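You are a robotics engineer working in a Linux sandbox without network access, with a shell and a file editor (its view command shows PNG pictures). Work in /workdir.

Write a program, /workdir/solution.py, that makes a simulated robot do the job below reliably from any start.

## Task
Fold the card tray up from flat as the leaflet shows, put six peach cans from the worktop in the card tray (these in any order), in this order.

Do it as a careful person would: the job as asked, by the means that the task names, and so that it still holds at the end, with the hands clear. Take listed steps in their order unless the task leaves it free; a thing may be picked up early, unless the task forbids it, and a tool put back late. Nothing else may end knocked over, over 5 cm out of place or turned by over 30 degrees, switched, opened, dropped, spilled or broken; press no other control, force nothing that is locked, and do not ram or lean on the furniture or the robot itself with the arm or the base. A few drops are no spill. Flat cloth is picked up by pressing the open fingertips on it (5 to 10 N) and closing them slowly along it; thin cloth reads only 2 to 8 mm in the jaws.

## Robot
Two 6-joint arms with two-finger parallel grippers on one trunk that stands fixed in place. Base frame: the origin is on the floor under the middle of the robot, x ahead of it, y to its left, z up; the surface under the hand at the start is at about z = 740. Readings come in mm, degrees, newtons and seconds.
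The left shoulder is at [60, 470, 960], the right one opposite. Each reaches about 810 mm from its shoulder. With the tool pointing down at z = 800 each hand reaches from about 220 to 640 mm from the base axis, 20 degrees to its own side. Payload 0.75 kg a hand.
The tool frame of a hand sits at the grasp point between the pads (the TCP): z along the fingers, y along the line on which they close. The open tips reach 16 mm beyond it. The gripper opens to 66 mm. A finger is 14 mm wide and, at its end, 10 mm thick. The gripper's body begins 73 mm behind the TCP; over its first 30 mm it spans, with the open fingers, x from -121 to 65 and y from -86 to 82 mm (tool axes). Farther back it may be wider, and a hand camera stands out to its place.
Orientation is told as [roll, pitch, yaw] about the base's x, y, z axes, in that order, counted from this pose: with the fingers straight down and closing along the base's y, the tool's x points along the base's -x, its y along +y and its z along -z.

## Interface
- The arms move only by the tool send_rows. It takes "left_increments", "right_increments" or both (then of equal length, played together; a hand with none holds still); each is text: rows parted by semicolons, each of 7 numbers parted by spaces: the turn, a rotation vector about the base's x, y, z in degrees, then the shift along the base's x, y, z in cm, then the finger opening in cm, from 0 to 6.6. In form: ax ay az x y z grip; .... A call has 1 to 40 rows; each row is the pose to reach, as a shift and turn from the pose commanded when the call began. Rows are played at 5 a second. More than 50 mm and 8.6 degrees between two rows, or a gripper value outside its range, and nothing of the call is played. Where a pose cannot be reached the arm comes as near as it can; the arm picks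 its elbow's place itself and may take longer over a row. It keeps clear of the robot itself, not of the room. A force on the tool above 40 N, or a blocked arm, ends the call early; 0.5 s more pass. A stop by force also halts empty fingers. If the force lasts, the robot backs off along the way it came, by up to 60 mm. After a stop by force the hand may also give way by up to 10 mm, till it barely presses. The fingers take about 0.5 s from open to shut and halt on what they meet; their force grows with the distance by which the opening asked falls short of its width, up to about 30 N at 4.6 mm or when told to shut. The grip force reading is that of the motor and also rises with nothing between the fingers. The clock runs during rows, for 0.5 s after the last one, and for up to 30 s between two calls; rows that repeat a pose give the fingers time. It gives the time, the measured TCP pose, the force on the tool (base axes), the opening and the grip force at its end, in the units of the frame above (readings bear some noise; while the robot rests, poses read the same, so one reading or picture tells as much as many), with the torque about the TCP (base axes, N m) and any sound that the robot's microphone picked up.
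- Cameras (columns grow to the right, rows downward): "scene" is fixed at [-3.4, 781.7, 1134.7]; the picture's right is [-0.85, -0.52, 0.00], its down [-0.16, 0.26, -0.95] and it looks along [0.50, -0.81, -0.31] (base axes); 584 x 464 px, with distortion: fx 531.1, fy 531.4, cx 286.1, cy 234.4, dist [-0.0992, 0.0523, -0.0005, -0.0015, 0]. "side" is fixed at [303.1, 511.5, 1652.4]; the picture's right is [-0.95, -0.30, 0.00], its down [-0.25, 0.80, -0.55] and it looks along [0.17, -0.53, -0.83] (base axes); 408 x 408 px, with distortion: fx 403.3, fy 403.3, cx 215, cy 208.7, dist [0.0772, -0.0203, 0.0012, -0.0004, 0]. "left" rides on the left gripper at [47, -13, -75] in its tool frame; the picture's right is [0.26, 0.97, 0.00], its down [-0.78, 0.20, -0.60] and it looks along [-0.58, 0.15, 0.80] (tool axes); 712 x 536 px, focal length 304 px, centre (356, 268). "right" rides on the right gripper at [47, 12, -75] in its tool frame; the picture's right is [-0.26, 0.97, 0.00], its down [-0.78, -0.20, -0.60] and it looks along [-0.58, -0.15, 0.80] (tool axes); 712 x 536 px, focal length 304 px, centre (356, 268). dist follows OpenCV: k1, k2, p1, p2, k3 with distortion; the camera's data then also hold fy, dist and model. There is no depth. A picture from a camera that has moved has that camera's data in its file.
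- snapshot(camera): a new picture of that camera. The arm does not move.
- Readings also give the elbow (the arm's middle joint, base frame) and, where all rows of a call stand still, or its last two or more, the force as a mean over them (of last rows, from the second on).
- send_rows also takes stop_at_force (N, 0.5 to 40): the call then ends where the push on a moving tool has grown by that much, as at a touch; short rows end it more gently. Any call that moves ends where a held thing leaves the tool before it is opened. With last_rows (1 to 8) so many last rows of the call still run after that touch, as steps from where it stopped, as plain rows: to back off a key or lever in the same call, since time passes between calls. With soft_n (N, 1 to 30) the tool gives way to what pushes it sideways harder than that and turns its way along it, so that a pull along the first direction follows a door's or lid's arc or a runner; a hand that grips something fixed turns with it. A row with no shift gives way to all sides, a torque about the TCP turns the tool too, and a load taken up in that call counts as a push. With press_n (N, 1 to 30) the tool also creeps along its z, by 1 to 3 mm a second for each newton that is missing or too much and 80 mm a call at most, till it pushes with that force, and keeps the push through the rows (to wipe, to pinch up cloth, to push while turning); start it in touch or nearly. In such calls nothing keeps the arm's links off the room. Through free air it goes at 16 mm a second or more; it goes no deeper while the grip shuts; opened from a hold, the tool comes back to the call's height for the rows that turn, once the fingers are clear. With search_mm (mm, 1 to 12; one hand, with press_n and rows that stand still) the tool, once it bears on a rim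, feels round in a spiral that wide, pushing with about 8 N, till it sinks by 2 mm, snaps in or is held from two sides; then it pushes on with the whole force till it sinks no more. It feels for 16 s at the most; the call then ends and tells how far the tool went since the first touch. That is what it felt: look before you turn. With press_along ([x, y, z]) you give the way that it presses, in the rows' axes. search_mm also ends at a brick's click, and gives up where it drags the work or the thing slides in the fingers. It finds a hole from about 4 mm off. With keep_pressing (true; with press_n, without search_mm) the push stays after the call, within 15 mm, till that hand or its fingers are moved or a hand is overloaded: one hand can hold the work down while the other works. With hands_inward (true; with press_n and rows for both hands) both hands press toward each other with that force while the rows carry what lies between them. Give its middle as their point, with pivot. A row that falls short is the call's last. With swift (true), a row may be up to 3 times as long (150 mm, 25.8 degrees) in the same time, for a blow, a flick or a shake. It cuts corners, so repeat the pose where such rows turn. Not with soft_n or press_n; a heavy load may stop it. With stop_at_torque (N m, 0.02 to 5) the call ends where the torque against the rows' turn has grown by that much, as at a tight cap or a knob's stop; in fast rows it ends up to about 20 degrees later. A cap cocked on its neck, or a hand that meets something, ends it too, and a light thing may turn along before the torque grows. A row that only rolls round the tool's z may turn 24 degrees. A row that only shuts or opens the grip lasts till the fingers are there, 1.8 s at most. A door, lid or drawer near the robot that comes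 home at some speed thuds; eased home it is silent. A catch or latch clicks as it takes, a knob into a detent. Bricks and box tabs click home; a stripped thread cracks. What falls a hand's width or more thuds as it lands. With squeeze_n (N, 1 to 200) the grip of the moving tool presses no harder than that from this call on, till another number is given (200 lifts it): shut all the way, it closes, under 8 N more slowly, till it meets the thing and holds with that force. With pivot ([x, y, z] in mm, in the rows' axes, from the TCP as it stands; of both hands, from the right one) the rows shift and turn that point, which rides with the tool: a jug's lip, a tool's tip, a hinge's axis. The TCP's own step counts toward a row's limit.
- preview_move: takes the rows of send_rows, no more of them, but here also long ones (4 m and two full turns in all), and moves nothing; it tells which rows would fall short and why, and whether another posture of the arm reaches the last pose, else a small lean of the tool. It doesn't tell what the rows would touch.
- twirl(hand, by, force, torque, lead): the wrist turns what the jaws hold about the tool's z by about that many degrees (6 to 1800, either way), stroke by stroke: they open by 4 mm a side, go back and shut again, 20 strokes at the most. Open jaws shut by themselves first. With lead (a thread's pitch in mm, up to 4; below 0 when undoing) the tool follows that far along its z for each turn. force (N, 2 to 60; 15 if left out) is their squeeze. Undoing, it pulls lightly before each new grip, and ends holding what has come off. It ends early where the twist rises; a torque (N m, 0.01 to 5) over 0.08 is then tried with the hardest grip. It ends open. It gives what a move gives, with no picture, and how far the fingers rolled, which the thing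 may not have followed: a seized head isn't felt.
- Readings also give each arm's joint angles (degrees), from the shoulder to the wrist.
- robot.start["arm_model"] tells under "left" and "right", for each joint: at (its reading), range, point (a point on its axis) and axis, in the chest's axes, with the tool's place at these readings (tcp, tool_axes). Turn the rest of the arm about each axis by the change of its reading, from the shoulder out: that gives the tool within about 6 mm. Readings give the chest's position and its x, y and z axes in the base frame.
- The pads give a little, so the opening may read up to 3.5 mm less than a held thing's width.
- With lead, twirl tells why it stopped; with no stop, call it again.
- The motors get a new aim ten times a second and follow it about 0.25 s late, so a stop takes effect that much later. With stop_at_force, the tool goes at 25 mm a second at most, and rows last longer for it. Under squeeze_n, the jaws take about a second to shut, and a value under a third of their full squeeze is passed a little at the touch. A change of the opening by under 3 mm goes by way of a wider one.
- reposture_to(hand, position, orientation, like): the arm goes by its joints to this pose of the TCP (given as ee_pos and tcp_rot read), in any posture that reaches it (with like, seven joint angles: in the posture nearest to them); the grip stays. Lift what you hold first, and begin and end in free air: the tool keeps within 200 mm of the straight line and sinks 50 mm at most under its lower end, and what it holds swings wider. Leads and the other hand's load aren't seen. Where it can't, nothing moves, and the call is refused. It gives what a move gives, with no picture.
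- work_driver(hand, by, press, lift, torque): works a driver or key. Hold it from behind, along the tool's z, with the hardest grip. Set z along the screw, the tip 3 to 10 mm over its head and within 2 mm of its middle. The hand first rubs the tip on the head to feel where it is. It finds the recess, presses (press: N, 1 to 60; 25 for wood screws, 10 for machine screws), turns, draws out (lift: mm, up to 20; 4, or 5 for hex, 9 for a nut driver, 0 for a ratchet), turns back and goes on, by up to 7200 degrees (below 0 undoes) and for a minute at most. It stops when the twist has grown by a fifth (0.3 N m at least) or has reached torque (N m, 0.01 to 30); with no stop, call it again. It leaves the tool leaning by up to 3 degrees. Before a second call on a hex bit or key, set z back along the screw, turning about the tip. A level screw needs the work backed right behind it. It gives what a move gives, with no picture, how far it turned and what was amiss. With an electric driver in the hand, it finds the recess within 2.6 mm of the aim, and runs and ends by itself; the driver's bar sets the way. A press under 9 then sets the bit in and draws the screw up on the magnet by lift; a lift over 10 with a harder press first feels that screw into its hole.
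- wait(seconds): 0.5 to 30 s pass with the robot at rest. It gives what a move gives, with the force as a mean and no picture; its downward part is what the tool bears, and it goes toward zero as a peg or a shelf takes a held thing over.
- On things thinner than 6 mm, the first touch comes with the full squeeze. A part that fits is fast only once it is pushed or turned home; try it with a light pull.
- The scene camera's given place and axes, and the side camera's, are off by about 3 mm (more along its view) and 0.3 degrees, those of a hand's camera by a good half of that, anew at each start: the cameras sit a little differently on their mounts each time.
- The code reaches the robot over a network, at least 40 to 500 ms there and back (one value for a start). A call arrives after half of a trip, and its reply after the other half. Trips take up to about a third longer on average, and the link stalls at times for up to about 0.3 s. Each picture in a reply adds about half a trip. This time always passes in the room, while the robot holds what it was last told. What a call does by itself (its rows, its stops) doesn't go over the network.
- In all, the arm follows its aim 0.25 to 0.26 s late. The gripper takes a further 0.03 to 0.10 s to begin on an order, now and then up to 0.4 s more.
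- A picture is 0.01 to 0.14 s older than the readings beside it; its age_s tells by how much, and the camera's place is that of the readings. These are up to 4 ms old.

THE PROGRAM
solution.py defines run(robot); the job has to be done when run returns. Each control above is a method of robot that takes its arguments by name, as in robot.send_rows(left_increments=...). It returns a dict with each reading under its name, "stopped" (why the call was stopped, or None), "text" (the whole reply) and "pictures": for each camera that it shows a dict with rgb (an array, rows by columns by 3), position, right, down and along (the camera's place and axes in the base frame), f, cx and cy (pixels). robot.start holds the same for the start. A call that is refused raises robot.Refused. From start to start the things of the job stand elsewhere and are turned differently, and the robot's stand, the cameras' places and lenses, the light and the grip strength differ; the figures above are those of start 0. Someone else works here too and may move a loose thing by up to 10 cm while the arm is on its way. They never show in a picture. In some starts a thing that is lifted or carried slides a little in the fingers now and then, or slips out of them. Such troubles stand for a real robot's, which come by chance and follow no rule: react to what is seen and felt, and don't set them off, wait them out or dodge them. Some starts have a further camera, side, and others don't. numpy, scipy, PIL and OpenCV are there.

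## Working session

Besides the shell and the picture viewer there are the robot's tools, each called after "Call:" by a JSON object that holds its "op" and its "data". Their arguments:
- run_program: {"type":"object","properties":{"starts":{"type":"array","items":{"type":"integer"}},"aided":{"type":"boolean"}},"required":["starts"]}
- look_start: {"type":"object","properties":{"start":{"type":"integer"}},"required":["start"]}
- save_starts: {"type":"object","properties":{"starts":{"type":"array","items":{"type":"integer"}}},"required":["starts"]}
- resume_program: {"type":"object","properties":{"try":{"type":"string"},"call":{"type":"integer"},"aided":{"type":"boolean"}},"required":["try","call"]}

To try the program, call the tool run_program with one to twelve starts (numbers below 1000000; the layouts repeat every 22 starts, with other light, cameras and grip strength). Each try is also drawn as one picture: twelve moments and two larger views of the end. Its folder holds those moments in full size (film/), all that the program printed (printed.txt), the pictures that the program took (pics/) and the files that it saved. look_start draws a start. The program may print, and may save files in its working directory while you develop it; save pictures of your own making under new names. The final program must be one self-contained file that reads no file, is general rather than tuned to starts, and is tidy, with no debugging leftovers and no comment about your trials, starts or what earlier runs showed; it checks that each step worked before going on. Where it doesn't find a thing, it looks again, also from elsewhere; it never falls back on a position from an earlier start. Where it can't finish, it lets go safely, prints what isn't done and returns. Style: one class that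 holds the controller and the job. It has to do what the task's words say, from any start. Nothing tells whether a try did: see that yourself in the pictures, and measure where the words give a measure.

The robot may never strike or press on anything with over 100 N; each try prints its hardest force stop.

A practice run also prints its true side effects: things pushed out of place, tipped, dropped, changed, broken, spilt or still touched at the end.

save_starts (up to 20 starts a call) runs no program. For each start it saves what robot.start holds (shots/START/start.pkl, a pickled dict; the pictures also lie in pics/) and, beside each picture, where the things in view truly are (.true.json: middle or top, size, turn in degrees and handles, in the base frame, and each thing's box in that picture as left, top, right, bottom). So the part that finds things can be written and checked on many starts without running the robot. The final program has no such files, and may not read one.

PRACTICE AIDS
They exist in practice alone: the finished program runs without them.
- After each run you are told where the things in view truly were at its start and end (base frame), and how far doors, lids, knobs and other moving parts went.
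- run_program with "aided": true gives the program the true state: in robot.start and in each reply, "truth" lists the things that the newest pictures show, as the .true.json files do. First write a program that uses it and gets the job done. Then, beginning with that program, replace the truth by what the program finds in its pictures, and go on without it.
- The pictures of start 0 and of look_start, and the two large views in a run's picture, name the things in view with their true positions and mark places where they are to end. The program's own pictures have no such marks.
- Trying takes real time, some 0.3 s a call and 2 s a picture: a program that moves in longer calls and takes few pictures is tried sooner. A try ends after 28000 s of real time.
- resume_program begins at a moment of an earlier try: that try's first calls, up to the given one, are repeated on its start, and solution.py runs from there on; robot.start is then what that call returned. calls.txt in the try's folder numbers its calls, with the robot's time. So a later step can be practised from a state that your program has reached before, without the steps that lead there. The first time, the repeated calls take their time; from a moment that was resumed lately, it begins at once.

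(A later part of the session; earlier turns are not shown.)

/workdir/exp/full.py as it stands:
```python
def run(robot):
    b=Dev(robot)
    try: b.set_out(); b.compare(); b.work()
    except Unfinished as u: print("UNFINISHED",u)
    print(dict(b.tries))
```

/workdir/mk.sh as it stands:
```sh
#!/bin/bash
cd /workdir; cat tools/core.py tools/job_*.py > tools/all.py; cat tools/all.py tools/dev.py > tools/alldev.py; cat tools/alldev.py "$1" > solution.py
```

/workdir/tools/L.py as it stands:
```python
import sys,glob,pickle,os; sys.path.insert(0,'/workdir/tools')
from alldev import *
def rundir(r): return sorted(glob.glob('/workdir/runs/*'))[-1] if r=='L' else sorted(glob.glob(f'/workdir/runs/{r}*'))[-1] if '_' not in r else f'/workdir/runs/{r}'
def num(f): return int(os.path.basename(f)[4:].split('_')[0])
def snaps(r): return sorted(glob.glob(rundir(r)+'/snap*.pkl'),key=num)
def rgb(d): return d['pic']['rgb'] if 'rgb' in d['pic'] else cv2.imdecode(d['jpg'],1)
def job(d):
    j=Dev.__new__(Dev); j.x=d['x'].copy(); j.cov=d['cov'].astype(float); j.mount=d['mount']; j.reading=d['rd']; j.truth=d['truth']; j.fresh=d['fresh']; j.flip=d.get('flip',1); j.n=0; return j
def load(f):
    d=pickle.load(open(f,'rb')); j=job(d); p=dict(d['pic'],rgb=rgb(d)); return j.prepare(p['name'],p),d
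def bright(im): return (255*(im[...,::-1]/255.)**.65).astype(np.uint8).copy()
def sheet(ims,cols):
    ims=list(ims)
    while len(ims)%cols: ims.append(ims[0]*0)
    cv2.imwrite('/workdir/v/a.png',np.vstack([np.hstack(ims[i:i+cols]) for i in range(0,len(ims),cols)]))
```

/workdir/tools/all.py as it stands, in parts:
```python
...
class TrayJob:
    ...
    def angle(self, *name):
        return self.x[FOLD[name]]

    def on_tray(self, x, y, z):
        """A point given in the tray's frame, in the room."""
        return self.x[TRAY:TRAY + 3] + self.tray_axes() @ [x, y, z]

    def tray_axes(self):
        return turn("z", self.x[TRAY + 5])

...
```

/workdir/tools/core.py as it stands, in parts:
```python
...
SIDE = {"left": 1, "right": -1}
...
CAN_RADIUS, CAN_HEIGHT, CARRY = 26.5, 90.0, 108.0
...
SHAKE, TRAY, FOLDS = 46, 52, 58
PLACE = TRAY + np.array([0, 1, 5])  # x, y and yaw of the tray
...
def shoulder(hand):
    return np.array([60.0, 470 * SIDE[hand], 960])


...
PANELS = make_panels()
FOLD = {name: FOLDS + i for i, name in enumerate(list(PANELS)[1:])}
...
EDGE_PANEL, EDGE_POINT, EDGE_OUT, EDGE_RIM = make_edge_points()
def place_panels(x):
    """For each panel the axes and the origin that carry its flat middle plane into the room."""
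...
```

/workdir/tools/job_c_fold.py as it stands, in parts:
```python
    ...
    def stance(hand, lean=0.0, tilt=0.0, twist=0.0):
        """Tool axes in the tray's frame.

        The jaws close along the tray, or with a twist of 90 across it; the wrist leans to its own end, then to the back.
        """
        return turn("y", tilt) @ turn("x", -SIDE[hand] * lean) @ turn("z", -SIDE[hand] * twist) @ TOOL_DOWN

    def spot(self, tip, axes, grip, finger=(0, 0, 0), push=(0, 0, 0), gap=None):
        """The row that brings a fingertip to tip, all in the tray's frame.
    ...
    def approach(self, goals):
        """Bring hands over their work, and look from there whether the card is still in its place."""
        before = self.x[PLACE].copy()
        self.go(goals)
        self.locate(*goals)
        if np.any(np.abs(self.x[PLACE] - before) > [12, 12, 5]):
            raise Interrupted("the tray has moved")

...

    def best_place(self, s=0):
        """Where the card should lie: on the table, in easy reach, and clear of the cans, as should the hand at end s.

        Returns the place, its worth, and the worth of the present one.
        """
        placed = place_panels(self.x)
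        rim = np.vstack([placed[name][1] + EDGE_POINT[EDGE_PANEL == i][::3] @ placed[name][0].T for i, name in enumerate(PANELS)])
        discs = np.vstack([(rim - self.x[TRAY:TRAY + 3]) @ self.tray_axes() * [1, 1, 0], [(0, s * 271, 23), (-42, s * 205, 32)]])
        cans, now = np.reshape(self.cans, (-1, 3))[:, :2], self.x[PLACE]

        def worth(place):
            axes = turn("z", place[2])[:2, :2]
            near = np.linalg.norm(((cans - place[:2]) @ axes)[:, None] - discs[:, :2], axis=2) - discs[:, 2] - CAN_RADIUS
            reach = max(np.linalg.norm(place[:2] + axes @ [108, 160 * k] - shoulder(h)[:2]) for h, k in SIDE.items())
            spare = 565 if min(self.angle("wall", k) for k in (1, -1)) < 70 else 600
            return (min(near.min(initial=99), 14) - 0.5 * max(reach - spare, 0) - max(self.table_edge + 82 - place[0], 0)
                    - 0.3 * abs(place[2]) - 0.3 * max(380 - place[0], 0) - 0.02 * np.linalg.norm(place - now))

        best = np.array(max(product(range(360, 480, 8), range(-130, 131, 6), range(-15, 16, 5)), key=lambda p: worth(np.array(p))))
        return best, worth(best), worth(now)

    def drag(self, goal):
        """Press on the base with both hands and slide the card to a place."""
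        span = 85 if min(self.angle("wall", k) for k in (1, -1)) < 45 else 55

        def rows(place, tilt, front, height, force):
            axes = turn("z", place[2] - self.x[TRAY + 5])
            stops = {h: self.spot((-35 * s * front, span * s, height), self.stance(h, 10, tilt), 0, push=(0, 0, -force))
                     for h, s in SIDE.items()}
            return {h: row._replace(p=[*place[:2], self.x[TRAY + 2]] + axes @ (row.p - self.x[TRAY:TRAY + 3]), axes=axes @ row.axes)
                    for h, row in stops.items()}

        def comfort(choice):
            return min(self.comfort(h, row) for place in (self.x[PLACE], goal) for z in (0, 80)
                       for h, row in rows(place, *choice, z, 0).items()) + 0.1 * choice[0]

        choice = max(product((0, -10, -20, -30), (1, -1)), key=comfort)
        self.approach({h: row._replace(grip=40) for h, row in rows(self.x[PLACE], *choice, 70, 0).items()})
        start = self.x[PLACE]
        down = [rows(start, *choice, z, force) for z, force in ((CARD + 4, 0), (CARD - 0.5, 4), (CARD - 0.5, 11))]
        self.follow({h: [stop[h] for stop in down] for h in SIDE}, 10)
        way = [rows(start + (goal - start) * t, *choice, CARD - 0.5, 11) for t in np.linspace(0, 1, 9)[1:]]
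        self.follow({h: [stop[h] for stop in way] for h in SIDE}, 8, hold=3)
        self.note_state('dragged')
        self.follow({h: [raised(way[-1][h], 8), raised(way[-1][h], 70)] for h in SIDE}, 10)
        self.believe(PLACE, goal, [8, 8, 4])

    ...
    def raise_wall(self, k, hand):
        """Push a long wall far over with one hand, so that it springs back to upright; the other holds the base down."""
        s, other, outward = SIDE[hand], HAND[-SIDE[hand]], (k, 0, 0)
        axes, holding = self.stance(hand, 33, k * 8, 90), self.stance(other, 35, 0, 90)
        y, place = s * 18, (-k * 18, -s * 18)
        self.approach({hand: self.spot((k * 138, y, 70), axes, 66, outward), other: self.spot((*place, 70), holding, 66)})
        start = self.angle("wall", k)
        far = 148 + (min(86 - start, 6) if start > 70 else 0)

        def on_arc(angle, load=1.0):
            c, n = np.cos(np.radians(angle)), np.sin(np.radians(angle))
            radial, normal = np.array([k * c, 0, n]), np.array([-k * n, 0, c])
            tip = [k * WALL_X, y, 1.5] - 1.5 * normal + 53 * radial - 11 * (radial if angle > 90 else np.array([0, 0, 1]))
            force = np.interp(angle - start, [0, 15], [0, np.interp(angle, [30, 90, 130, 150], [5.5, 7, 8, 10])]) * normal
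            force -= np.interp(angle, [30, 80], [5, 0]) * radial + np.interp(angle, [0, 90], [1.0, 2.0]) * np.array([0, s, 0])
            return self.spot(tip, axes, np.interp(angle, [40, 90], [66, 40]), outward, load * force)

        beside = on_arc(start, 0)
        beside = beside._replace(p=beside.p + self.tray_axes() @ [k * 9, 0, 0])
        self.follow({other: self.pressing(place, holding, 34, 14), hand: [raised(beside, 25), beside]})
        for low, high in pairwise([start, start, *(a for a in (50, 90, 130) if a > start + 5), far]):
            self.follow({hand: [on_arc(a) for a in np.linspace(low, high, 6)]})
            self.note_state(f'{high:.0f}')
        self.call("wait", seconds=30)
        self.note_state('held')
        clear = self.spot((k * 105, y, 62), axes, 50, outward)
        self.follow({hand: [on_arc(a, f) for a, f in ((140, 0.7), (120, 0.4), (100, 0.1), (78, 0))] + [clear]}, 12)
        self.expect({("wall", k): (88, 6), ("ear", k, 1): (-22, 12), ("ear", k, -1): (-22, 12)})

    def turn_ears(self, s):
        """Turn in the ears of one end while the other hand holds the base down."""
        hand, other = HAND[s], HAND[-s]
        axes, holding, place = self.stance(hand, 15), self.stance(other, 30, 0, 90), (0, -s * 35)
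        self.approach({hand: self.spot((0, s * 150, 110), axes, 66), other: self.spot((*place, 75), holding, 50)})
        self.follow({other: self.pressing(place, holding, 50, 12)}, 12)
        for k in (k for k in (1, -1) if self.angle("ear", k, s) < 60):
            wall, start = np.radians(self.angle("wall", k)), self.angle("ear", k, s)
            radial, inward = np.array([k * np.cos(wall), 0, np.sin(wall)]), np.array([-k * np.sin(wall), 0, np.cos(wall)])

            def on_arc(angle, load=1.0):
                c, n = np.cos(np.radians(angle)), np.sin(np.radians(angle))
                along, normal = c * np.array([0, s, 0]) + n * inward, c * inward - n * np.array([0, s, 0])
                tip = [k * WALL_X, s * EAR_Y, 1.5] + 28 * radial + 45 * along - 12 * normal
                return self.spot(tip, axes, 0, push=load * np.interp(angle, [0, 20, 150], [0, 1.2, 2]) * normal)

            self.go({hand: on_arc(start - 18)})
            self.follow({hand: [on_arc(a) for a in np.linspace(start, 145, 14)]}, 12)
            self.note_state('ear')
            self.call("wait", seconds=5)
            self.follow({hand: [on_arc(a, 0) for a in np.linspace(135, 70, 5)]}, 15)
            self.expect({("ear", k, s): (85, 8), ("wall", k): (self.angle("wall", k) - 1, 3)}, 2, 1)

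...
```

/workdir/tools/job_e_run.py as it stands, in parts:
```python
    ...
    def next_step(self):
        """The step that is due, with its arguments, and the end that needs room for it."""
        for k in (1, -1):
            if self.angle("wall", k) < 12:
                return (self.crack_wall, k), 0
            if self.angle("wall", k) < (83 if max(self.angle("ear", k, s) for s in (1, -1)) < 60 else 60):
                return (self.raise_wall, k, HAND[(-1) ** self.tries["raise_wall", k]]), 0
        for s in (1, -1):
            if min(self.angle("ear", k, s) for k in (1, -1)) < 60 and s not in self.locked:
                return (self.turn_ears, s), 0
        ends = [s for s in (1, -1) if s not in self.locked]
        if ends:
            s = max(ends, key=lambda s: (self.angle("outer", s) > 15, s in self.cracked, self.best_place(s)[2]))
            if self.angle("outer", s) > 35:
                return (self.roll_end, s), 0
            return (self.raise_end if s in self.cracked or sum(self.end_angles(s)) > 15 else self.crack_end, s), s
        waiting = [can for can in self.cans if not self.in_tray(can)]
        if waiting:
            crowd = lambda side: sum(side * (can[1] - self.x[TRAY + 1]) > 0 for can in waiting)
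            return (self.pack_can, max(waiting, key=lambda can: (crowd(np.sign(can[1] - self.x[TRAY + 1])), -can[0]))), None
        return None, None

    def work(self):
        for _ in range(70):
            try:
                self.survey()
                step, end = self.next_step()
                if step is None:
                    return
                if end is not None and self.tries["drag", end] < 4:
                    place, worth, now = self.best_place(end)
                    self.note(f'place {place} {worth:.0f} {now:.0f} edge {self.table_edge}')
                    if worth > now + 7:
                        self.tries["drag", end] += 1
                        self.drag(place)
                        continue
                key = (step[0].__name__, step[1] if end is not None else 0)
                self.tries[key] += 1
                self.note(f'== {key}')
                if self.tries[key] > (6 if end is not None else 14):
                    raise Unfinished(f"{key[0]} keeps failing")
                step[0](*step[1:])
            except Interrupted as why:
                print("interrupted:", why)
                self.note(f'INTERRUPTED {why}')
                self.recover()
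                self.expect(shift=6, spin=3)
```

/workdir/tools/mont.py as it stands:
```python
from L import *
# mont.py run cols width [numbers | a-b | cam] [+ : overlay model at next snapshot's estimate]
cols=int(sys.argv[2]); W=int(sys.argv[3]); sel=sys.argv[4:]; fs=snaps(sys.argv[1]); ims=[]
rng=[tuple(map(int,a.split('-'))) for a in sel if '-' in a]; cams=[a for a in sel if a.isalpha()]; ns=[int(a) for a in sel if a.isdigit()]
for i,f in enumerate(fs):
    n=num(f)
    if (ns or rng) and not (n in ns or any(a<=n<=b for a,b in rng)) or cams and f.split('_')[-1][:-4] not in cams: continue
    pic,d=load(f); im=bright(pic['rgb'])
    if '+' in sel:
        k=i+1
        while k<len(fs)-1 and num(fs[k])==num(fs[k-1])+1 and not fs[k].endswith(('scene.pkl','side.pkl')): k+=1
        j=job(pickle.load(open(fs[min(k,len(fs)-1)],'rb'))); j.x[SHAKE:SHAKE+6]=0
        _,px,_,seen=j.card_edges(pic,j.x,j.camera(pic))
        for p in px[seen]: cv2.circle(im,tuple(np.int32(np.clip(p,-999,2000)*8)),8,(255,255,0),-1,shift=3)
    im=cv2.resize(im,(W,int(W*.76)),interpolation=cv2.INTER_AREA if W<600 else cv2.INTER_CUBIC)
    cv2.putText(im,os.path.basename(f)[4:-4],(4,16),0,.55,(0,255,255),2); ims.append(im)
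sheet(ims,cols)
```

```bash
cd /workdir; python3 - <<'E'
p='tools/job_c_fold.py'; s=open(p).read()
a=s.index('    def best_place'); b=s.index('    def drag(')
s=s[:a]+'''    def best_place(self, s=0):
        """Where the card should lie: on the table, in easy reach, and with the cans clear of it and of the hands.

        s names the end that is to be worked on. Returns the place, its worth, and the worth of the present one.
        """
        places = np.array([self.x[PLACE], *product(range(360, 470, 6), range(-130, 131, 5), range(-15, 16, 5))])
        middles, spins = places[:, 0] + 1j * places[:, 1], np.exp(1j * np.radians(places[:, 2]))
        cans = (np.array([can[0] + 1j * can[1] for can in self.cans]) - middles[:, None]) / spins[:, None]
        room = lambda points, radius: np.abs(cans[..., None] - points).min((1, 2), initial=999) - radius - CAN_RADIUS
        for_end = lambda end: np.minimum(room([end * 271j], 23), room([-42 + end * 205j], 32))
        placed = place_panels(self.x)
        rim = np.vstack([placed[name][1] + EDGE_POINT[EDGE_PANEL == i][::4] @ placed[name][0].T for i, name in enumerate(PANELS)])
        worth = np.minimum(room((rim - self.on_tray(0, 0, 0)) @ self.tray_axes() @ [1, 1j, 0], 0), 14)
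        if s:
            worth = np.minimum(worth, for_end(s))
        elif min(self.x[i] for name, i in FOLD.items() if name[0] == "ear") < 60:
            worth = np.minimum(worth, room([x + y for x in (115, -115) for y in (170j, -170j)], 35))
            worth += 0.15 * np.clip(np.maximum(for_end(1), for_end(-1)) - 14, -40, 0)
        reach = np.max([np.abs(middles + spins * (108 + 160j * k) - shoulder(h) @ [1, 1j, 0]) for h, k in SIDE.items()], 0)
        worth -= 0.5 * np.maximum(reach - (565 if self.angle("wall", 1) < 70 else 585), 0)
        worth -= np.maximum(self.table_edge + 82 - places[:, 0], 0) + 0.3 * np.maximum(380 - places[:, 0], 0)
        worth -= (places[:, 2] / 5) ** 2 + 0.02 * np.abs(middles - middles[0])
        return places[worth.argmax()], worth.max(), worth[0]

'''+s[b:]
s=s.replace('''        y, place = s * 18, (-k * 18, -s * 18)
''','''        y = s * (55 if k > 0 else 18)
        place = (-k * 18, y - s * 38)
''')
s=s.replace('''        axes, holding, place = self.stance(hand, 15), self.stance(other, 30, 0, 90), (0, -s * 35)
        self.approach({hand: self.spot((0, s * 150, 110), axes, 66)''','''        holding, place = self.stance(other, 30, 0, 90), (0, -s * 35)
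        self.approach({hand: self.spot((0, s * 150, 110), self.stance(hand, 15), 66)''')
s=s.replace('''                return self.spot(tip, axes, 0, push=load''','''                axes = self.stance(hand, np.interp(angle, [70, 130], [7, 15]))
                return self.spot(tip, axes, 0, push=load''')
open(p,'w').write(s)
p='tools/job_e_run.py'; s=open(p).read()
s=s.replace('if worth > now + 7:','if now < 4 and worth > now + 4:')
s=s.replace('HAND[(-1) ** self.tries["raise_wall", k]]','HAND[1 if self.x[TRAY + 1] > 0 else -1]')
open(p,'w').write(s)
E
./mk.sh exp/full.py; time python3 tools/dry.py | cut -c1-200
```

```text
0 [486. -35.  -8.] 282.0 [420.  -5.   0.] [420.  10.   0.] {'raise_wall': [5, 105, 4]} 13/30 14/0 14/10 14/10 15/10 15/10 
1 [392. -11. -29.] 240.0 [384. -25.   0.] [384.  45.   0.] {'raise_wall': [5, 63, 1]} 13/30 15/0 14/10 14/10 15/10 15/10 
2 [374. -47.  13.] 252.0 [384. -40.   0.] [384.  20.   0.] {'raise_wall': [5, 69, 2]} 14/10 13/0 14/10 14/10 15/10 15/10 
3 [488.  52.  -8.] 279.0 [420.   5.   0.] [408.  -5.   0.] {'raise_wall': [5, 97, 4]} 13/20 14/0 14/10 14/10 15/10 15/10 
4 [513. -46.   7.] 336.0 [420.   5.   0.] [420. -45.   5.] {'raise_wall': [5, 58, 4]} 14/10 14/20 14/10 14/20 15/10 13/20 
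5 [395. -16.  17.] 246.0 [396. -15.   0.] [420.  40.   0.] {'raise_wall': [5, 75, 2]} 13/30 14/0 13/20 14/10 15/10 14/20 
6 [428. -63.  13.] 300.0 [402. -35.   5.] [426. -20.   0.] [ 390. -100.    5.] {} 13/40 15/0 14/10 13/20 14/10 14/20 
7 [496.  26.  -1.] 300.0 [414.  10.   0.] [420. -15.   0.] {'raise_wall': [5, 90, 3]} 13/30 14/0 14/10 14/20 15/10 14/20 
8 [440. -47.   3.] 279.0 [414. -15.   0.] [390. -75.   0.] {'raise_wall': [5, 89, 3]} 14/0 13/30 14/10 14/20 14/10 12/20 
9 [405. -49.  10.] 243.0 [444.   0.   0.] {} 13/30 13/10 14/10 14/20 14/10 15/10 
10 [394. -21.  -5.] 174.0 [396. -95.   5.] {'raise_wall': [5, 87, -2]} 14/0 13/30 14/0 13/20 14/20 14/10 
11 [497. -76.  30.] 285.0 [402. -30.   5.] [390. -75.   0.] {} 13/30 15/0 14/20 14/10 15/10 12/30 
12 [477.  -9.  17.] 339.0 [426.   0.   0.] [426. -45.   5.] {'raise_wall': [5, 94, 4]} 13/30 14/0 14/20 14/10 13/20 13/20 
13 [440. -53. -18.] 240.0 [414. -10.   0.] [414. -40.   0.] {'raise_wall': [5, 125, 3]} 13/10 13/10 14/10 14/20 15/10 14/10 
14 [407.  50.  -4.] 237.0 [402.  30.   0.] [402. -10.   0.] {'raise_wall': [5, 46, 3]} 13/30 14/0 14/10 14/10 15/10 14/20 
15 [426. -37.   8.] 243.0 [396. -65.   0.] {'raise_wall': [5, 109, 2]} 14/0 13/30 14/10 14/20 15/10 14/10 
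16 [438.  41. -42.] 225.0 [414.  15.   0.] [432.   5.   0.] {'raise_wall': [5, 89, 3]} 13/30 13/0 13/10 13/10 14/10 14/10 
17 [414.  36. -31.] 243.0 [402.  30.   0.] [396. -25.   0.] {'raise_wall': [5, 41, 3]} 13/10 13/10 14/10 14/10 15/10 14/20 
18 [458. -38.  12.] 297.0 [396. -35.   0.] [402. -25.   0.] {'raise_wall': [5, 100, 2]} 13/20 14/0 14/10 14/10 15/10 13/20 
19 [495.  -4.   1.] 345.0 [426.  -5.   0.] [444.   5.   0.] [432. -60.  10.] {'raise_wall': [5, 74, 4]} 14/10 13/30 14/20 14/10 14/10 13/20 
20 [501.  -2.   1.] 303.0 [420.  -5.   0.] [390. -75.   0.] {'raise_wall': [5, 92, 4]} 13/30 15/0 14/20 14/10 15/10 13/20 
21 [454.  61.  -2.] 249.0 [390.  45.   0.] [384. -10.   0.] {'raise_wall': [5, 65, 2]} 13/10 14/0 14/10 14/10 15/10 15/10 
real	5m16.174s
user	3m38.104s
sys	1m11.450s
```

```bash
cd /workdir; python3 - <<'E'
p='tools/job_c_fold.py'; s=open(p).read()
s=s.replace("np.maximum(380 - places[:, 0], 0)","np.maximum(396 - places[:, 0], 0)").replace("range(360, 470, 6), range(-130, 131, 5)","range(378, 460, 6), range(-120, 121, 5)").replace("EDGE_POINT[EDGE_PANEL == i][::4]","EDGE_POINT[(EDGE_PANEL == i) & (EDGE_RIM >= 0)][::4]")
open(p,'w').write(s)
p='tools/job_e_run.py'; s=open(p).read()
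s=s.replace('HAND[1 if self.x[TRAY + 1] > 0 else -1]','HAND[k if self.x[TRAY + 1] > 0 else -k]')
open(p,'w').write(s)
E
./mk.sh exp/full.py
```

```text
(no output)
```

Call:
{"op": "run_program", "data": {"starts": [11,14], "aided": true}}

```text
start 11: the program ran to its end; ended at 940 s after 429 calls; force stops 11, the hardest at 42 N; side effects: none; picture: runs/050_start11/film.png
truly, at the start (base frame, mm): card tray middle [497.0, -76.0, 741.0], turned -60.0 degrees; peach can middle [597.0, -377.0, 785.0], turned -137.0 degrees; card tray inside top [501.0, -74.0, 743.0], turned -60.0 degrees; peach can middle [355.0, 253.0, 785.0], turned -133.0 degrees; peach can middle [445.0, 241.0, 785.0], turned -98.0 degrees; peach can middle [664.0, 193.0, 785.0], turned -32.0 degrees; peach can middle [369.0, -304.0, 785.0], turned -119.0 degrees; peach can middle [457.0, -345.0, 785.0], turned -63.0 degrees; card tray right front ear middle [480.0, -251.0, 741.0], turned to 0.0 degrees (shut 90.0, open 0.0); card tray front wall middle [408.0, -127.0, 741.0], turned to 0.0 degrees (shut 90.0, open 0.0); card tray left inner wall middle [399.0, 98.0, 741.0], turned to 0.0 degrees (shut 90.0, open 0.0); card tray left wall top middle [413.0, 72.0, 741.0], turned to 0.0 degrees (shut 90.0, open 0.0); card tray left front ear middle [337.0, -1.0, 741.0], turned to 0.0 degrees (shut 90.0, open 0.0); card tray left outer wall middle [428.0, 46.0, 741.0], turned to 0.0 degrees (shut 90.0, open 0.0); card tray right outer wall middle [566.0, -197.0, 741.0], turned to 0.0 degrees (shut 90.0, open 0.0); card tray right wall top middle [581.0, -223.0, 741.0], turned to 0.0 degrees (shut 90.0, open 0.0)
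truly, at the end (base frame, mm): card tray middle [409.0, -12.0, 741.0], turned -94.0 degrees; peach can middle [597.0, -377.0, 785.0], turned -137.0 degrees; card tray inside top [413.0, -12.0, 743.0], turned -94.0 degrees; peach can middle [355.0, 253.0, 785.0], turned -133.0 degrees; peach can middle [452.0, 246.0, 785.0], turned -92.0 degrees; peach can middle [664.0, 193.0, 785.0], turned -32.0 degrees; peach can middle [369.0, -304.0, 785.0], turned -119.0 degrees; peach can middle [457.0, -345.0, 785.0], turned -63.0 degrees; card tray right wall top middle [401.0, -122.0, 795.0], turned to 88.5 degrees (shut 90.0, open 0.0); card tray right front ear middle [357.0, -118.0, 769.0], turned to 89.6 degrees (shut 90.0, open 0.0); card tray left front ear middle [373.0, 105.0, 769.0], turned to 84.1 degrees (shut 90.0, open 0.0); card tray right outer wall middle [401.0, -125.0, 768.0], turned to 89.4 degrees (shut 90.0, open 0.0); card tray right inner wall middle [401.0, -118.0, 769.0], turned to 90.7 degrees (shut 90.0, open 0.0); card tray left back ear middle [460.0, 98.0, 768.0], turned to 84.2 degrees (shut 90.0, open 0.0); card tray front wall middle [331.0, -6.0, 768.0], turned to 86.2 degrees (shut 90.0, open 0.0); card tray left outer wall middle [419.0, 128.0, 742.0], turned to 0.2 degrees (shut 90.0, open 0.0)
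truly, parts that move: card tray right front ear turns from 90 (shut) to 0 (open) degrees: 0 at the start, -31.3 to 148.8 on the way, 89.6 at the end; card tray front wall turns from 90 (shut) to 0 (open) degrees: 0 at the start, 0 to 147.5 on the way, 86.2 at the end; card tray left inner wall turns from 90 (shut) to 0 (open) degrees: 0 at the start, -0.2 to 0.1 on the way, -0.2 at the end; card tray left wall top turns from 90 (shut) to 0 (open) degrees: 0 at the start, -0.3 to 0.2 on the way, -0.2 at the end; card tray left front ear turns from 90 (shut) to 0 (open) degrees: 0 at the start, -31.3 to 146.5 on the way, 84.1 at the end; card tray left outer wall turns from 90 (shut) to 0 (open) degrees: 0 at the start, 0 to 0.9 on the way, 0.2 at the end; card tray right outer wall turns from 90 (shut) to 0 (open) degrees: 0 at the start, -0.2 to 90.5 on the way, 89.4 at the end; card tray right wall top turns from 90 (shut) to 0 (open) degrees: 0 at the start, -0.1 to 98.3 on the way, 88.5 at the end
interrupted: stopped in row 8 (right hand): the force on the tool passed its limit at 40 N (the readings are from after the stop); the commanded pose is now the measured one
interrupted: stopped in row 3 (left hand): the force on the tool passed its limit at 40 N (the readings are from after the stop); the commanded pose is now the measured one
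interrupted: stopped in row 4 (right hand): the force on the tool passed its limit at 40 N (the readings are from after the stop); the commanded pose is now the measured one
interrupted: stopped in row 5 (right hand): the force on the tool passed its limit at 40 N (the readings are from after the stop); the commanded pose is now the measured one
interrupted: stopped in row 5 (right hand): the force on the tool passed its limit at 40 N (the readings are from after the stop); the commanded pose is now the measured one
interrupted: stopped in row 4 (left hand): the force on the tool passed its limit at 40 N (the readings are from after the stop); the commanded pose is now the measured one
interrupted: stopped in row 3 (left hand): the force on the tool passed its limit at 41 N (the readings are from after the stop); the commanded pose is now the measured one
interrupted: stopped in row 6 (left hand): the force on the tool passed its limit at 40 N (the readings are from after the stop); the commanded pose is now the measured one
interrupted: stopped in row 10 (left hand): the force on the tool passed its limit at 42 N (the readings are from after the stop); the commanded pose is now the measured one
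interrupted: stopped in row 4 (left hand): the force on the tool passed its limit at 40 N (the readings are from after the stop); the commanded pose is now the measured one
interrupted: stopped in row 3 (left hand): the force on the tool passed its limit at 42 N (the readings are from after the stop); the commanded pose is now the measured one
UNFINISHED crack_end keeps failing
{('drag', 0): 4, ('crack_wall', 1): 2, ('raise_wall', 1): 1, ('crack_wall', -1): 2, ('raise_wall', -1): 1, ('turn_ears', 1): 1, ('turn_ears', -1): 1, ('crack_end', -1): 1, ('raise_end', -1): 1, ('roll_end', -1): 1, ('drag', 1): 4, ('crack_end', 1): 7}

start 14: the program ran to its end; ended at 1384 s after 707 calls; force stops 5, the hardest at 40 N; side effects: none; picture: runs/050_start14/film.png
truly, at the start (base frame, mm): card tray middle [407.0, 50.0, 741.0], turned 86.0 degrees; peach can middle [609.0, 233.0, 785.0], turned -50.0 degrees; card tray inside top [403.0, 50.0, 743.0], turned 86.0 degrees; peach can middle [502.0, -295.0, 785.0], turned -132.0 degrees; peach can middle [319.0, -343.0, 785.0], turned -137.0 degrees; peach can middle [303.0, 275.0, 785.0], turned -138.0 degrees; peach can middle [403.0, 326.0, 785.0], turned -110.0 degrees; peach can middle [407.0, -306.0, 785.0], turned -93.0 degrees; card tray left back ear middle [297.0, -88.0, 741.0], turned to 0.0 degrees (shut 90.0, open 0.0); card tray left wall top middle [397.0, -120.0, 741.0], turned to 0.0 degrees (shut 90.0, open 0.0); card tray left inner wall middle [395.0, -149.0, 741.0], turned to 0.0 degrees (shut 90.0, open 0.0); card tray left outer wall middle [398.0, -90.0, 741.0], turned to 0.0 degrees (shut 90.0, open 0.0); card tray back wall middle [304.0, 56.0, 741.0], turned to 0.0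 degrees (shut 90.0, open 0.0); card tray right back ear middle [315.0, 200.0, 741.0], turned to 0.0 degrees (shut 90.0, open 0.0); card tray right outer wall middle [416.0, 189.0, 741.0], turned to 0.0 degrees (shut 90.0, open 0.0); card tray left front ear middle [500.0, -101.0, 741.0], turned to 0.0 degrees (shut 90.0, open 0.0)
truly, at the end (base frame, mm): card tray middle [417.0, 38.0, 741.0], turned 90.0 degrees; peach can middle [371.0, -31.0, 788.0], turned 180.0 degrees; card tray inside top [413.0, 38.0, 743.0], turned 90.0 degrees; peach can middle [445.0, -2.0, 769.0], turned 126.0 degrees; peach can middle [439.0, 86.0, 769.0], turned 49.0 degrees; peach can middle [473.0, 97.0, 812.0], turned 20.0 degrees; peach can middle [385.0, 121.0, 807.0], turned 149.0 degrees; peach can middle [382.0, 44.0, 784.0], turned -146.0 degrees; card tray right wall top middle [417.0, 148.0, 795.0], turned to 89.5 degrees (shut 90.0, open 0.0); card tray left wall top middle [416.0, -72.0, 795.0], turned to 89.3 degrees (shut 90.0, open 0.0); card tray right outer wall middle [417.0, 152.0, 768.0], turned to 89.4 degrees (shut 90.0, open 0.0); card tray left front ear middle [461.0, -72.0, 770.0], turned to 89.6 degrees (shut 90.0, open 0.0); card tray left outer wall middle [416.0, -75.0, 768.0], turned to 89.4 degrees (shut 90.0, open 0.0); card tray right inner wall middle [417.0, 145.0, 768.0], turned to 89.7 degrees (shut 90.0, open 0.0); card tray left inner wall middle [416.0, -68.0, 769.0], turned to 90.0 degrees (shut 90.0, open 0.0); card tray right back ear middle [373.0, 148.0, 770.0], turned to 89.6 degrees (shut 90.0, open 0.0)
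truly, parts that move: card tray left back ear turns from 90 (shut) to 0 (open) degrees: 0 at the start, -38.2 to 146.6 on the way, 89.6 at the end; card tray left wall top turns from 90 (shut) to 0 (open) degrees: 0 at the start, -0.1 to 98.4 on the way, 89.3 at the end; card tray left inner wall turns from 90 (shut) to 0 (open) degrees: 0 at the start, -0.4 to 109.6 on the way, 90 at the end; card tray left outer wall turns from 90 (shut) to 0 (open) degrees: 0 at the start, -0.2 to 90.5 on the way, 89.4 at the end; card tray back wall turns from 90 (shut) to 0 (open) degrees: 0 at the start, 0 to 149.1 on the way, 85 at the end; card tray right back ear turns from 90 (shut) to 0 (open) degrees: 0 at the start, -38.2 to 141.1 on the way, 89.6 at the end; card tray right outer wall turns from 90 (shut) to 0 (open) degrees: 0 at the start, -0.2 to 90.5 on the way, 89.4 at the end; card tray left front ear turns from 90 (shut) to 0 (open) degrees: 0 at the start, -40.8 to 148.8 on the way, 89.6 at the end
interrupted: stopped in row 2 (right hand): the force on the tool passed its limit at 40 N (the readings are from after the stop); the commanded pose is now the measured one
interrupted: stopped in row 5 (left hand): the force on the tool passed its limit at 40 N (the readings are from after the stop); the commanded pose is now the measured one
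interrupted: stopped in row 4 (right hand): the force on the tool passed its limit at 40 N (the readings are from after the stop); the commanded pose is now the measured one
interrupted: stopped in row 4 (right hand): the force on the tool passed its limit at 40 N (the readings are from after the stop); the commanded pose is now the measured one
interrupted: stopped in row 3 (right hand): the force on the tool passed its limit at 40 N (the readings are from after the stop); the commanded pose is now the measured one
interrupted: stopped in row 3 (right hand): the held thing left the tool; the commanded pose is now the measured one
{('drag', 0): 2, ('crack_wall', 1): 4, ('raise_wall', 1): 1, ('crack_wall', -1): 3, ('raise_wall', -1): 1, ('turn_ears', 1): 1, ('turn_ears', -1): 1, ('crack_end', -1): 1, ('raise_end', -1): 1, ('roll_end', -1): 1, ('drag', 1): 4, ('crack_end', 1): 4, ('raise_end', 1): 2, ('roll_end', 1): 1, ('pack_can', 0): 8}
```

```bash
cd /workdir; grep -v "^STATE" runs/050_start11/log.txt | sed 's/the force on the tool passed.*//; s/  */ /g' | grep -v '!!.*stopped' | cut -c1-150 | head -135
```

```text
21 at 497,-77,29 err [-0.1 -0.9 -0.4 -0.5] 
25 look m849 at 497,-77,29 err [ 0.1 -0.9 -0.4 -0.5] 
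25 place [402. -30. 5.] 10 -84 edge 291.0
29 look m623 at 497,-77,29 err [-0.1 -0.8 -0.3 -0.5] 
 32 dragged l(-56,177,5) lag(-0,3,-0) F17 g0 r(-56,-17,5) lag(-6,12,-0) F21 g0 | 424,-38,15 
37 look m890 at 420,-33,14 err [ 0.3 -0.3 -1.3 0.1] 
37 place [402. -30. 5.] 12 -7 edge 291.0
41 look m631 at 420,-33,14 err [ 0.3 -0.2 -1.3 0.1] 
 44 dragged l(-40,92,5) lag(2,4,-0) F18 g0 r(11,-88,5) lag(-7,6,0) F19 g0 | 411,-31,10 
49 look m906 at 409,-29,9 err [-0.1 -0.4 -0.3 0.4] 
49 place [402. -30. 5.] 12 5 edge 291.0
49 == ('crack_wall', 1)
53 look m628 at 409,-29,9 err [ 0.1 -0.5 -0.4 0.4] 
 56 shut l(100,94,5) lag(-2,-2,-1) F17 g61 r(100,-96,4) lag(-2,4,-1) F21 g64 | 410,-29,10 
 58 pinch l(98,94,13) lag(-1,-2,-0) F23 g60 r(98,-96,13) lag(-1,4,-0) F21 g63 | 410,-29,10 W+18
 61 pinch l(92,94,15) lag(3,-2,2) F25 g50 r(92,-95,14) lag(3,3,2) F23 g52 | 410,-29,9 W+6
66 look m916 at 409,-29,9 err [ 0.7 -0.3 -0.4 0.3] W+5
66 place [402. -30. 5.] 12 5 edge 291.0
66 == ('crack_wall', 1)
70 look m638 at 409,-29,9 err [ 0.9 -0.4 -0.4 0.3] W+5/6
 73 shut l(100,94,5) lag(-2,-2,-1) F22 g61 r(99,-94,4) lag(-2,2,-0) F20 g62 | 409,-29,9 
 75 pinch l(97,94,13) lag(-1,-2,-0) F21 g60 r(97,-94,12) lag(-1,2,-0) F21 g61 | 409,-29,9 W+24
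 78 pinch l(96,94,17) lag(-1,-2,0) F20 g58 r(95,-94,16) lag(0,2,0) F22 g60 | 409,-29,9 W+32
84 look m933 at 408,-29,9 err [ 0.8 -0.5 -0.4 0.1] W+14
84 place [402. -30. 5.] 12 6 edge 291.0
84 == ('raise_wall', 1)
88 look m697 at 408,-29,9 err [ 0.8 -0.5 -0.4 0.1] W+14/14
 91 14 r(94,-53,11) lag(1,-2,-1) F18 g66 | 407,-29,9 W+16
 93 50 r(79,-53,38) lag(3,-2,0) F18 g62 | 407,-29,9 W+51
 95 90 r(55,-53,49) lag(3,-2,1) F15 g41 | 407,-29,9 W+95
 97 130 r(26,-52,41) lag(4,-3,0) F12 g41 | 407,-29,9 W+135
 ?? 97 hand gap 5
 99 148 r(21,-52,37) lag(0,-3,-5) F16 g41 | 407,-29,9 W+143 E+--17
 101 held r(14,-52,27) lag(8,-3,5) F9 g41 | 406,-29,9 W+158 E+--69
106 look m853 at 401,-23,9 err [ 0.8 -0.8 -0.4 -0.2] W+94 E++-39/-38 E+--39
106 place [426. -25. 0.] 13 3 edge 291.0
110 look m638 at 401,-23,9 err [ 0.8 -0.7 -0.4 -0.1] W+94/94 E++-39 E+--39/-38
112 INTERRUPTED stopped in row 8 (right hand): 
120 look m874 at 409,-18,5 err [ 0.2 -0.8 -0.4 0. ] W+94 E++-39 E+--39
120 place [426. -25. 0.] 13 3 edge 291.0
124 look m630 at 409,-18,5 err [ 0.1 -0.8 -0.4 0. ] W+94/94 E++-39 E+--39/-38
 127 dragged l(-22,80,4) lag(11,-0,0) F26 g0 r(39,-93,4) lag(4,-3,0) F17 g0 | 417,-22,3 W+94 E+--38
132 look m863 at 421,-24,2 err [ 0.7 -0.1 -0.4 0.2] W+94 E++-39 E+--39
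132 == ('crack_wall', -1)
136 look m731 at 421,-24,2 err [ 0.7 0. -0.3 0.2] W+94 E++-39 E+--39
 139 shut l(-99,93,4) lag(1,-1,-0) F19 g60 r(-99,-93,4) lag(1,1,-1) F26 g58 | 420,-23,2 
 141 pinch l(-97,93,13) lag(1,-1,-0) F19 g59 r(-97,-93,12) lag(1,1,0) F17 g56 | 420,-23,2 W-18
 144 pinch l(-95,93,16) lag(-0,-1,0) F15 g58 r(-95,-93,16) lag(-0,1,1) F15 g56 | 421,-23,2 W-26
150 look m865 at 424,-24,2 err [ 0.3 -0.8 -0.3 0.4] W+94 W-9 E++-39 E+--39
150 == ('crack_wall', -1)
154 look m735 at 424,-24,2 err [ 0.2 -0.8 -0.3 0.4] W+94 W-9/10 E++-39 E+--39
 157 shut l(-99,94,4) lag(1,-2,-1) F22 g59 r(-99,-94,4) lag(1,2,-0) F21 g60 | 424,-23,2 W-10
 159 pinch l(-97,94,13) lag(0,-2,-0) F20 g57 r(-96,-93,12) lag(-0,1,0) F17 g56 | 424,-23,2 W-29
 162 pinch l(-95,94,16) lag(-0,-2,0) F18 g56 r(-94,-93,16) lag(-1,1,1) F16 g55 | 424,-23,2 W-37
168 look m859 at 428,-24,2 err [ 0.5 -1. -0.3 0.3] W+94 W-16 E++-39 E+--39
168 == ('raise_wall', -1)
172 look m755 at 428,-24,2 err [ 0.4 -0.9 -0.3 0.3] W+94/94 W-16/17 E++-39 E+--39/-38
 175 16 l(-93,18,13) lag(-2,0,-1) F9 g66 | 428,-23,2 W-17
 177 50 l(-80,18,38) lag(-2,0,1) F9 g62 | 428,-23,2 W-50
 179 90 l(-55,18,52) lag(-3,0,-2) F12 g41 | 428,-23,2 W-94
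 181 130 l(-29,18,42) lag(-2,0,-1) F9 g41 | 428,-23,2 W-131
 ?? 181 hand gap 5
 183 148 l(-23,17,34) lag(1,1,-3) F20 g41 | 428,-23,2 W-143 E-+-18 E---18
 185 held l(-21,17,32) lag(-1,1,-0) F12 g41 | 429,-24,2 W-148 E-+-31 E---31
190 look m689 at 423,-29,2 err [ 0.3 0.1 -0.3 -0.1] W+94 W-89/88 E++-39 E-+-14/-15 E+--39 E---14/-15
190 == ('turn_ears', 1)
194 look m603 at 423,-29,2 err [ 0.3 0. -0.3 -0.1] W+94/94 W-89/88 E++-39/-38 E-+-14/-15 E+--39 E---13
 198 ear l(42,82,32) lag(-3,-2,-3) F10 g0 | 422,-28,2 W+91 W-88 E++146
 203 ear l(-44,79,33) lag(2,1,-1) F8 g0 | 422,-28,2 W+89 E++86 E-+146
209 look m692 at 424,-30,1 err [ 4.3 0.8 -0.3 -1.3] W+92 W-85/85 E++83/86 E-+90/86 E+--39 E---14/-15
209 == ('turn_ears', -1)
213 look m619 at 424,-30,1 err [ 4. 0.7 -0.3 -1.2] W+92/89 W-85/85 E++83/86 E-+89/86 E+--39 E---14
 217 ear r(42,-81,33) lag(-2,1,-3) F9 g0 | 420,-31,2 W+91 W-85 E-+86 E+-147
 222 ear r(-45,-79,34) lag(2,-1,1) F6 g0 | 420,-31,2 W+89 W-88 E+-86 E--148
228 look m666 at 421,-29,1 err [ 3.3 -0.9 -0.3 -0.9] W+92 W-82/84 E++83/86 E-+89/86 E+-85/86 E--87/87
228 place [426. -15. 5.] 9 6 edge 291.0
228 == ('crack_end', -1)
231 look m356 at 421,-29,1 err [ 3.1 -0.8 -0.3 -0.9] W+92/89 W-83/84 E++83 E-+89/86 E+-85/86 E--87/87
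 234 shut r(-1,-195,2) lag(1,3,-0) F20 g62 | 418,-30,2 W-84 E--87
 236 pinch r(-1,-192,14) lag(1,2,-0) F18 g60 | 418,-29,2 T-13 I-12
 238 pinch r(-1,-189,19) lag(1,1,-1) F18 g59 | 418,-29,2 E--89 T-21 I-15
245 look m667 at 422,-28,1 err [ 3.9 -0.7 -1.3 -1.7] W+92 W-83/85 E++83/86 E-+89/86 E+-85/86 E--87/87 T-9
245 place [426. -15. 5.] 9 5 edge 291.0
245 == ('raise_end', -1)
249 look m432 at 422,-28,1 err [ 3.7 -0.8 -1.3 -1.6] W+92/89 W-83 E++83/86 E-+89/86 E+-85/86 E--86/87 T-10/8
 253 -0 r(-0,-189,5) lag(0,-2,-1) F9 g66 | 418,-27,3 E--87 T-8 I-0
 255 30 r(-2,-163,70) lag(2,0,2) F5 g66 | 418,-27,3 O-24 T-20 I-11
 257 60 r(-1,-127,107) lag(1,0,0) F5 g47 | 418,-27,3 O-59 T-17 I-8
 259 90 r(-2,-72,107) lag(2,-1,1) F8 g40 | 418,-27,3 O-90 T-20 I-10
265 look m666 at 420,-24,1 err [ 3.6 -0.1 -0.3 -1.6] W+92 W-83 E++83/86 E-+89/85 E+-85/87 E--86/87 O-51/51 T-10/10
265 == ('roll_end', -1)
269 look m543 at 419,-24,2 err [ 3.5 -0.1 -0.3 -1.4] W+92/89 W-83/85 E++83/86 E-+89/85 E+-85 E--86 O-52/51 T-9/10
 273 up r(-2,-100,95) lag(2,-2,0) F8 g4 | 416,-24,3 E+-90 E--90
 275 100 r(-2,-98,45) lag(2,2,2) F11 g55 | 416,-24,3 O-81 T-91 I-17
 277 130 r(-1,-99,29) lag(1,3,1) F7 g39 | 416,-24,3 O-88 T-98 I-34
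 279 180 r(0,-104,27) lag(-0,-5,-10) F7 g19 | 416,-23,3 I-62
 282 astride r(-2,-95,8) lag(2,1,3) F2 g36 | 418,-21,2 W-86 T-91 I-59
 284 squeezed r(-1,-108,9) lag(1,2,2) F7 g8 | 418,-21,2 O-90 T-71 I-109
 287 8 r(-3,-112,3) lag(3,4,5) F10 g9 | 417,-25,2 
 289 14 r(-2,-112,3) lag(2,4,2) F20 g9 | 417,-25,2 T-74 I-107
 291 21 r(-2,-112,3) lag(2,4,0) F28 g9 | 417,-25,2 
 294 off r(-0,-108,75) lag(-0,0,0) F4 g40 | 419,-23,2 T-76 I-103
296 look m382 at 422,-26,2 err [ 2.7 -3.5 -0.3 -0. ] W+92/89 W-83/86 E++83 E-+89/84 E+-85/90 E--86/90 O-94/90 T-85/76 I-95/103
 !! 298 ['heard: click, click']
 299 seated r(-1,-108,56) lag(1,1,-0) F19 g40 | 419,-23,2 T-88 I-91
304 look m555 at 425,-24,2 err [ 7. 1. -0.3 -0.3] W+92 W-83/86 E++83/84 E-+89/84 E+-85 E--86/90 O-87/89 T-90/88 I-90/91
304 place [396. -70. 0.] 13 -19 edge 291.0
308 look m504 at 424,-24,2 err [ 5.7 1.3 -0.3 -0.3] W+92/89 W-83/86 E++83/84 E-+89/84 E+-85 E--86 O-88/89 T-90/88 I-90/91
310 INTERRUPTED stopped in row 3 (left hand): 
318 look m560 at 422,-17,1 err [ 6.4 0.7 -0.3 -0.4] W+92 W-83/86 E++83/84 E-+89/84 E+-85 E--86/90 O-88/89 T-90/88 I-90/91
318 place [396. -70. 0.] 13 -19 edge 291.0
322 look m505 at 422,-17,1 err [ 6. 1.3 -0.3 -0.4] W+92/89 W-83/86 E++83/84 E-+89/84 E+-85 E--86 O-88/89 T-90/88 I-90/91
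324 INTERRUPTED stopped in row 4 (right hand): 
332 look m559 at 419,-14,-1 err [ 5.4 1. -0.3 0.5] W+92 W-83/86 E++83/84 E-+89/84 E+-85 E--86/90 O-88/89 T-90/88 I-90/91
332 place [414. -75. 5.] 12 -19 edge 291.0
336 look m502 at 419,-14,-1 err [ 5.3 1.3 -0.3 0.4] W+92/89 W-83/86 E++83/84 E-+89/84 E+-85 E--86 O-88/89 T-90/88 I-90/91
338 INTERRUPTED stopped in row 5 (right hand): 
346 look m555 at 419,-11,-2 err [ 6.6 1.5 -0.3 0. ] W+93 W-83/86 E++82/84 E-+89/84 E+-85 E--86/90 O-88/89 T-90/88 I-90/91
346 place [396. -70. 0.] 13 -23 edge 291.0
350 look m500 at 418,-11,-2 err [ 6.4 1.6 -0.3 -0. ] W+93/89 W-83/86 E++82/84 E-+89/84 E+-85 E--86 O-88/89 T-90/88 I-90/91
352 INTERRUPTED stopped in row 5 (right hand): 
360 look m556 at 413,-11,-4 err [ 4.4 1.5 -0.3 -0.1] W+93 W-83/86 E++82/84 E-+89/84 E+-85 E--86/90 O-88/89 T-90/88 I-90/91
360 == ('crack_end', 1)
363 look m399 at 413,-11,-4 err [ 3.9 1. -0.3 0.1] W+93/89 W-83/86 E++82/84 E-+89/84 E+-85 E--86 O-88 T-90/88 I-90
364 INTERRUPTED stopped in row 4 (left hand): 
372 look m551 at 414,-10,-4 err [ 4.7 1.6 -0.3 -0.1] W+93 W-83/86 E++82/84 E-+89/84 E+-85 E--86/90 O-88/89 T-90/88 I-90/91
372 == ('crack_end', 1)
375 look m401 at 413,-11,-4 err [ 4. 1.2 -0.3 0.1] W+93/89 W-83/86 E++82/84 E-+89/84 E+-85 E--86 O-88 T-90/88 I-90
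376 INTERRUPTED stopped in row 3 (left hand): 
384 look m548 at 414,-11,-4 err [ 4.6 1.2 -0.3 -0.1] W+93 W-83/86 E++82/84 E-+89/84 E+-85 E--86/90 O-88/89 T-90/88 I-90/91
384 == ('crack_end', 1)
387 look m401 at 413,-11,-4 err [ 4. 0.9 -0.3 0. ] W+93/89 W-83 E++82/84 E-+89/84 E+-85 E--86/90 O-88 T-90/88 I-90
388 INTERRUPTED stopped in row 6 (left hand): 
396 look m550 at 413,-11,-4 err [ 4.1 1.3 -0.3 0. ] W+93 W-83/86 E++82/84 E-+89/84 E+-85 E--86/90 O-88/89 T-90/88 I-90/91
396 == ('crack_end', 1)
```

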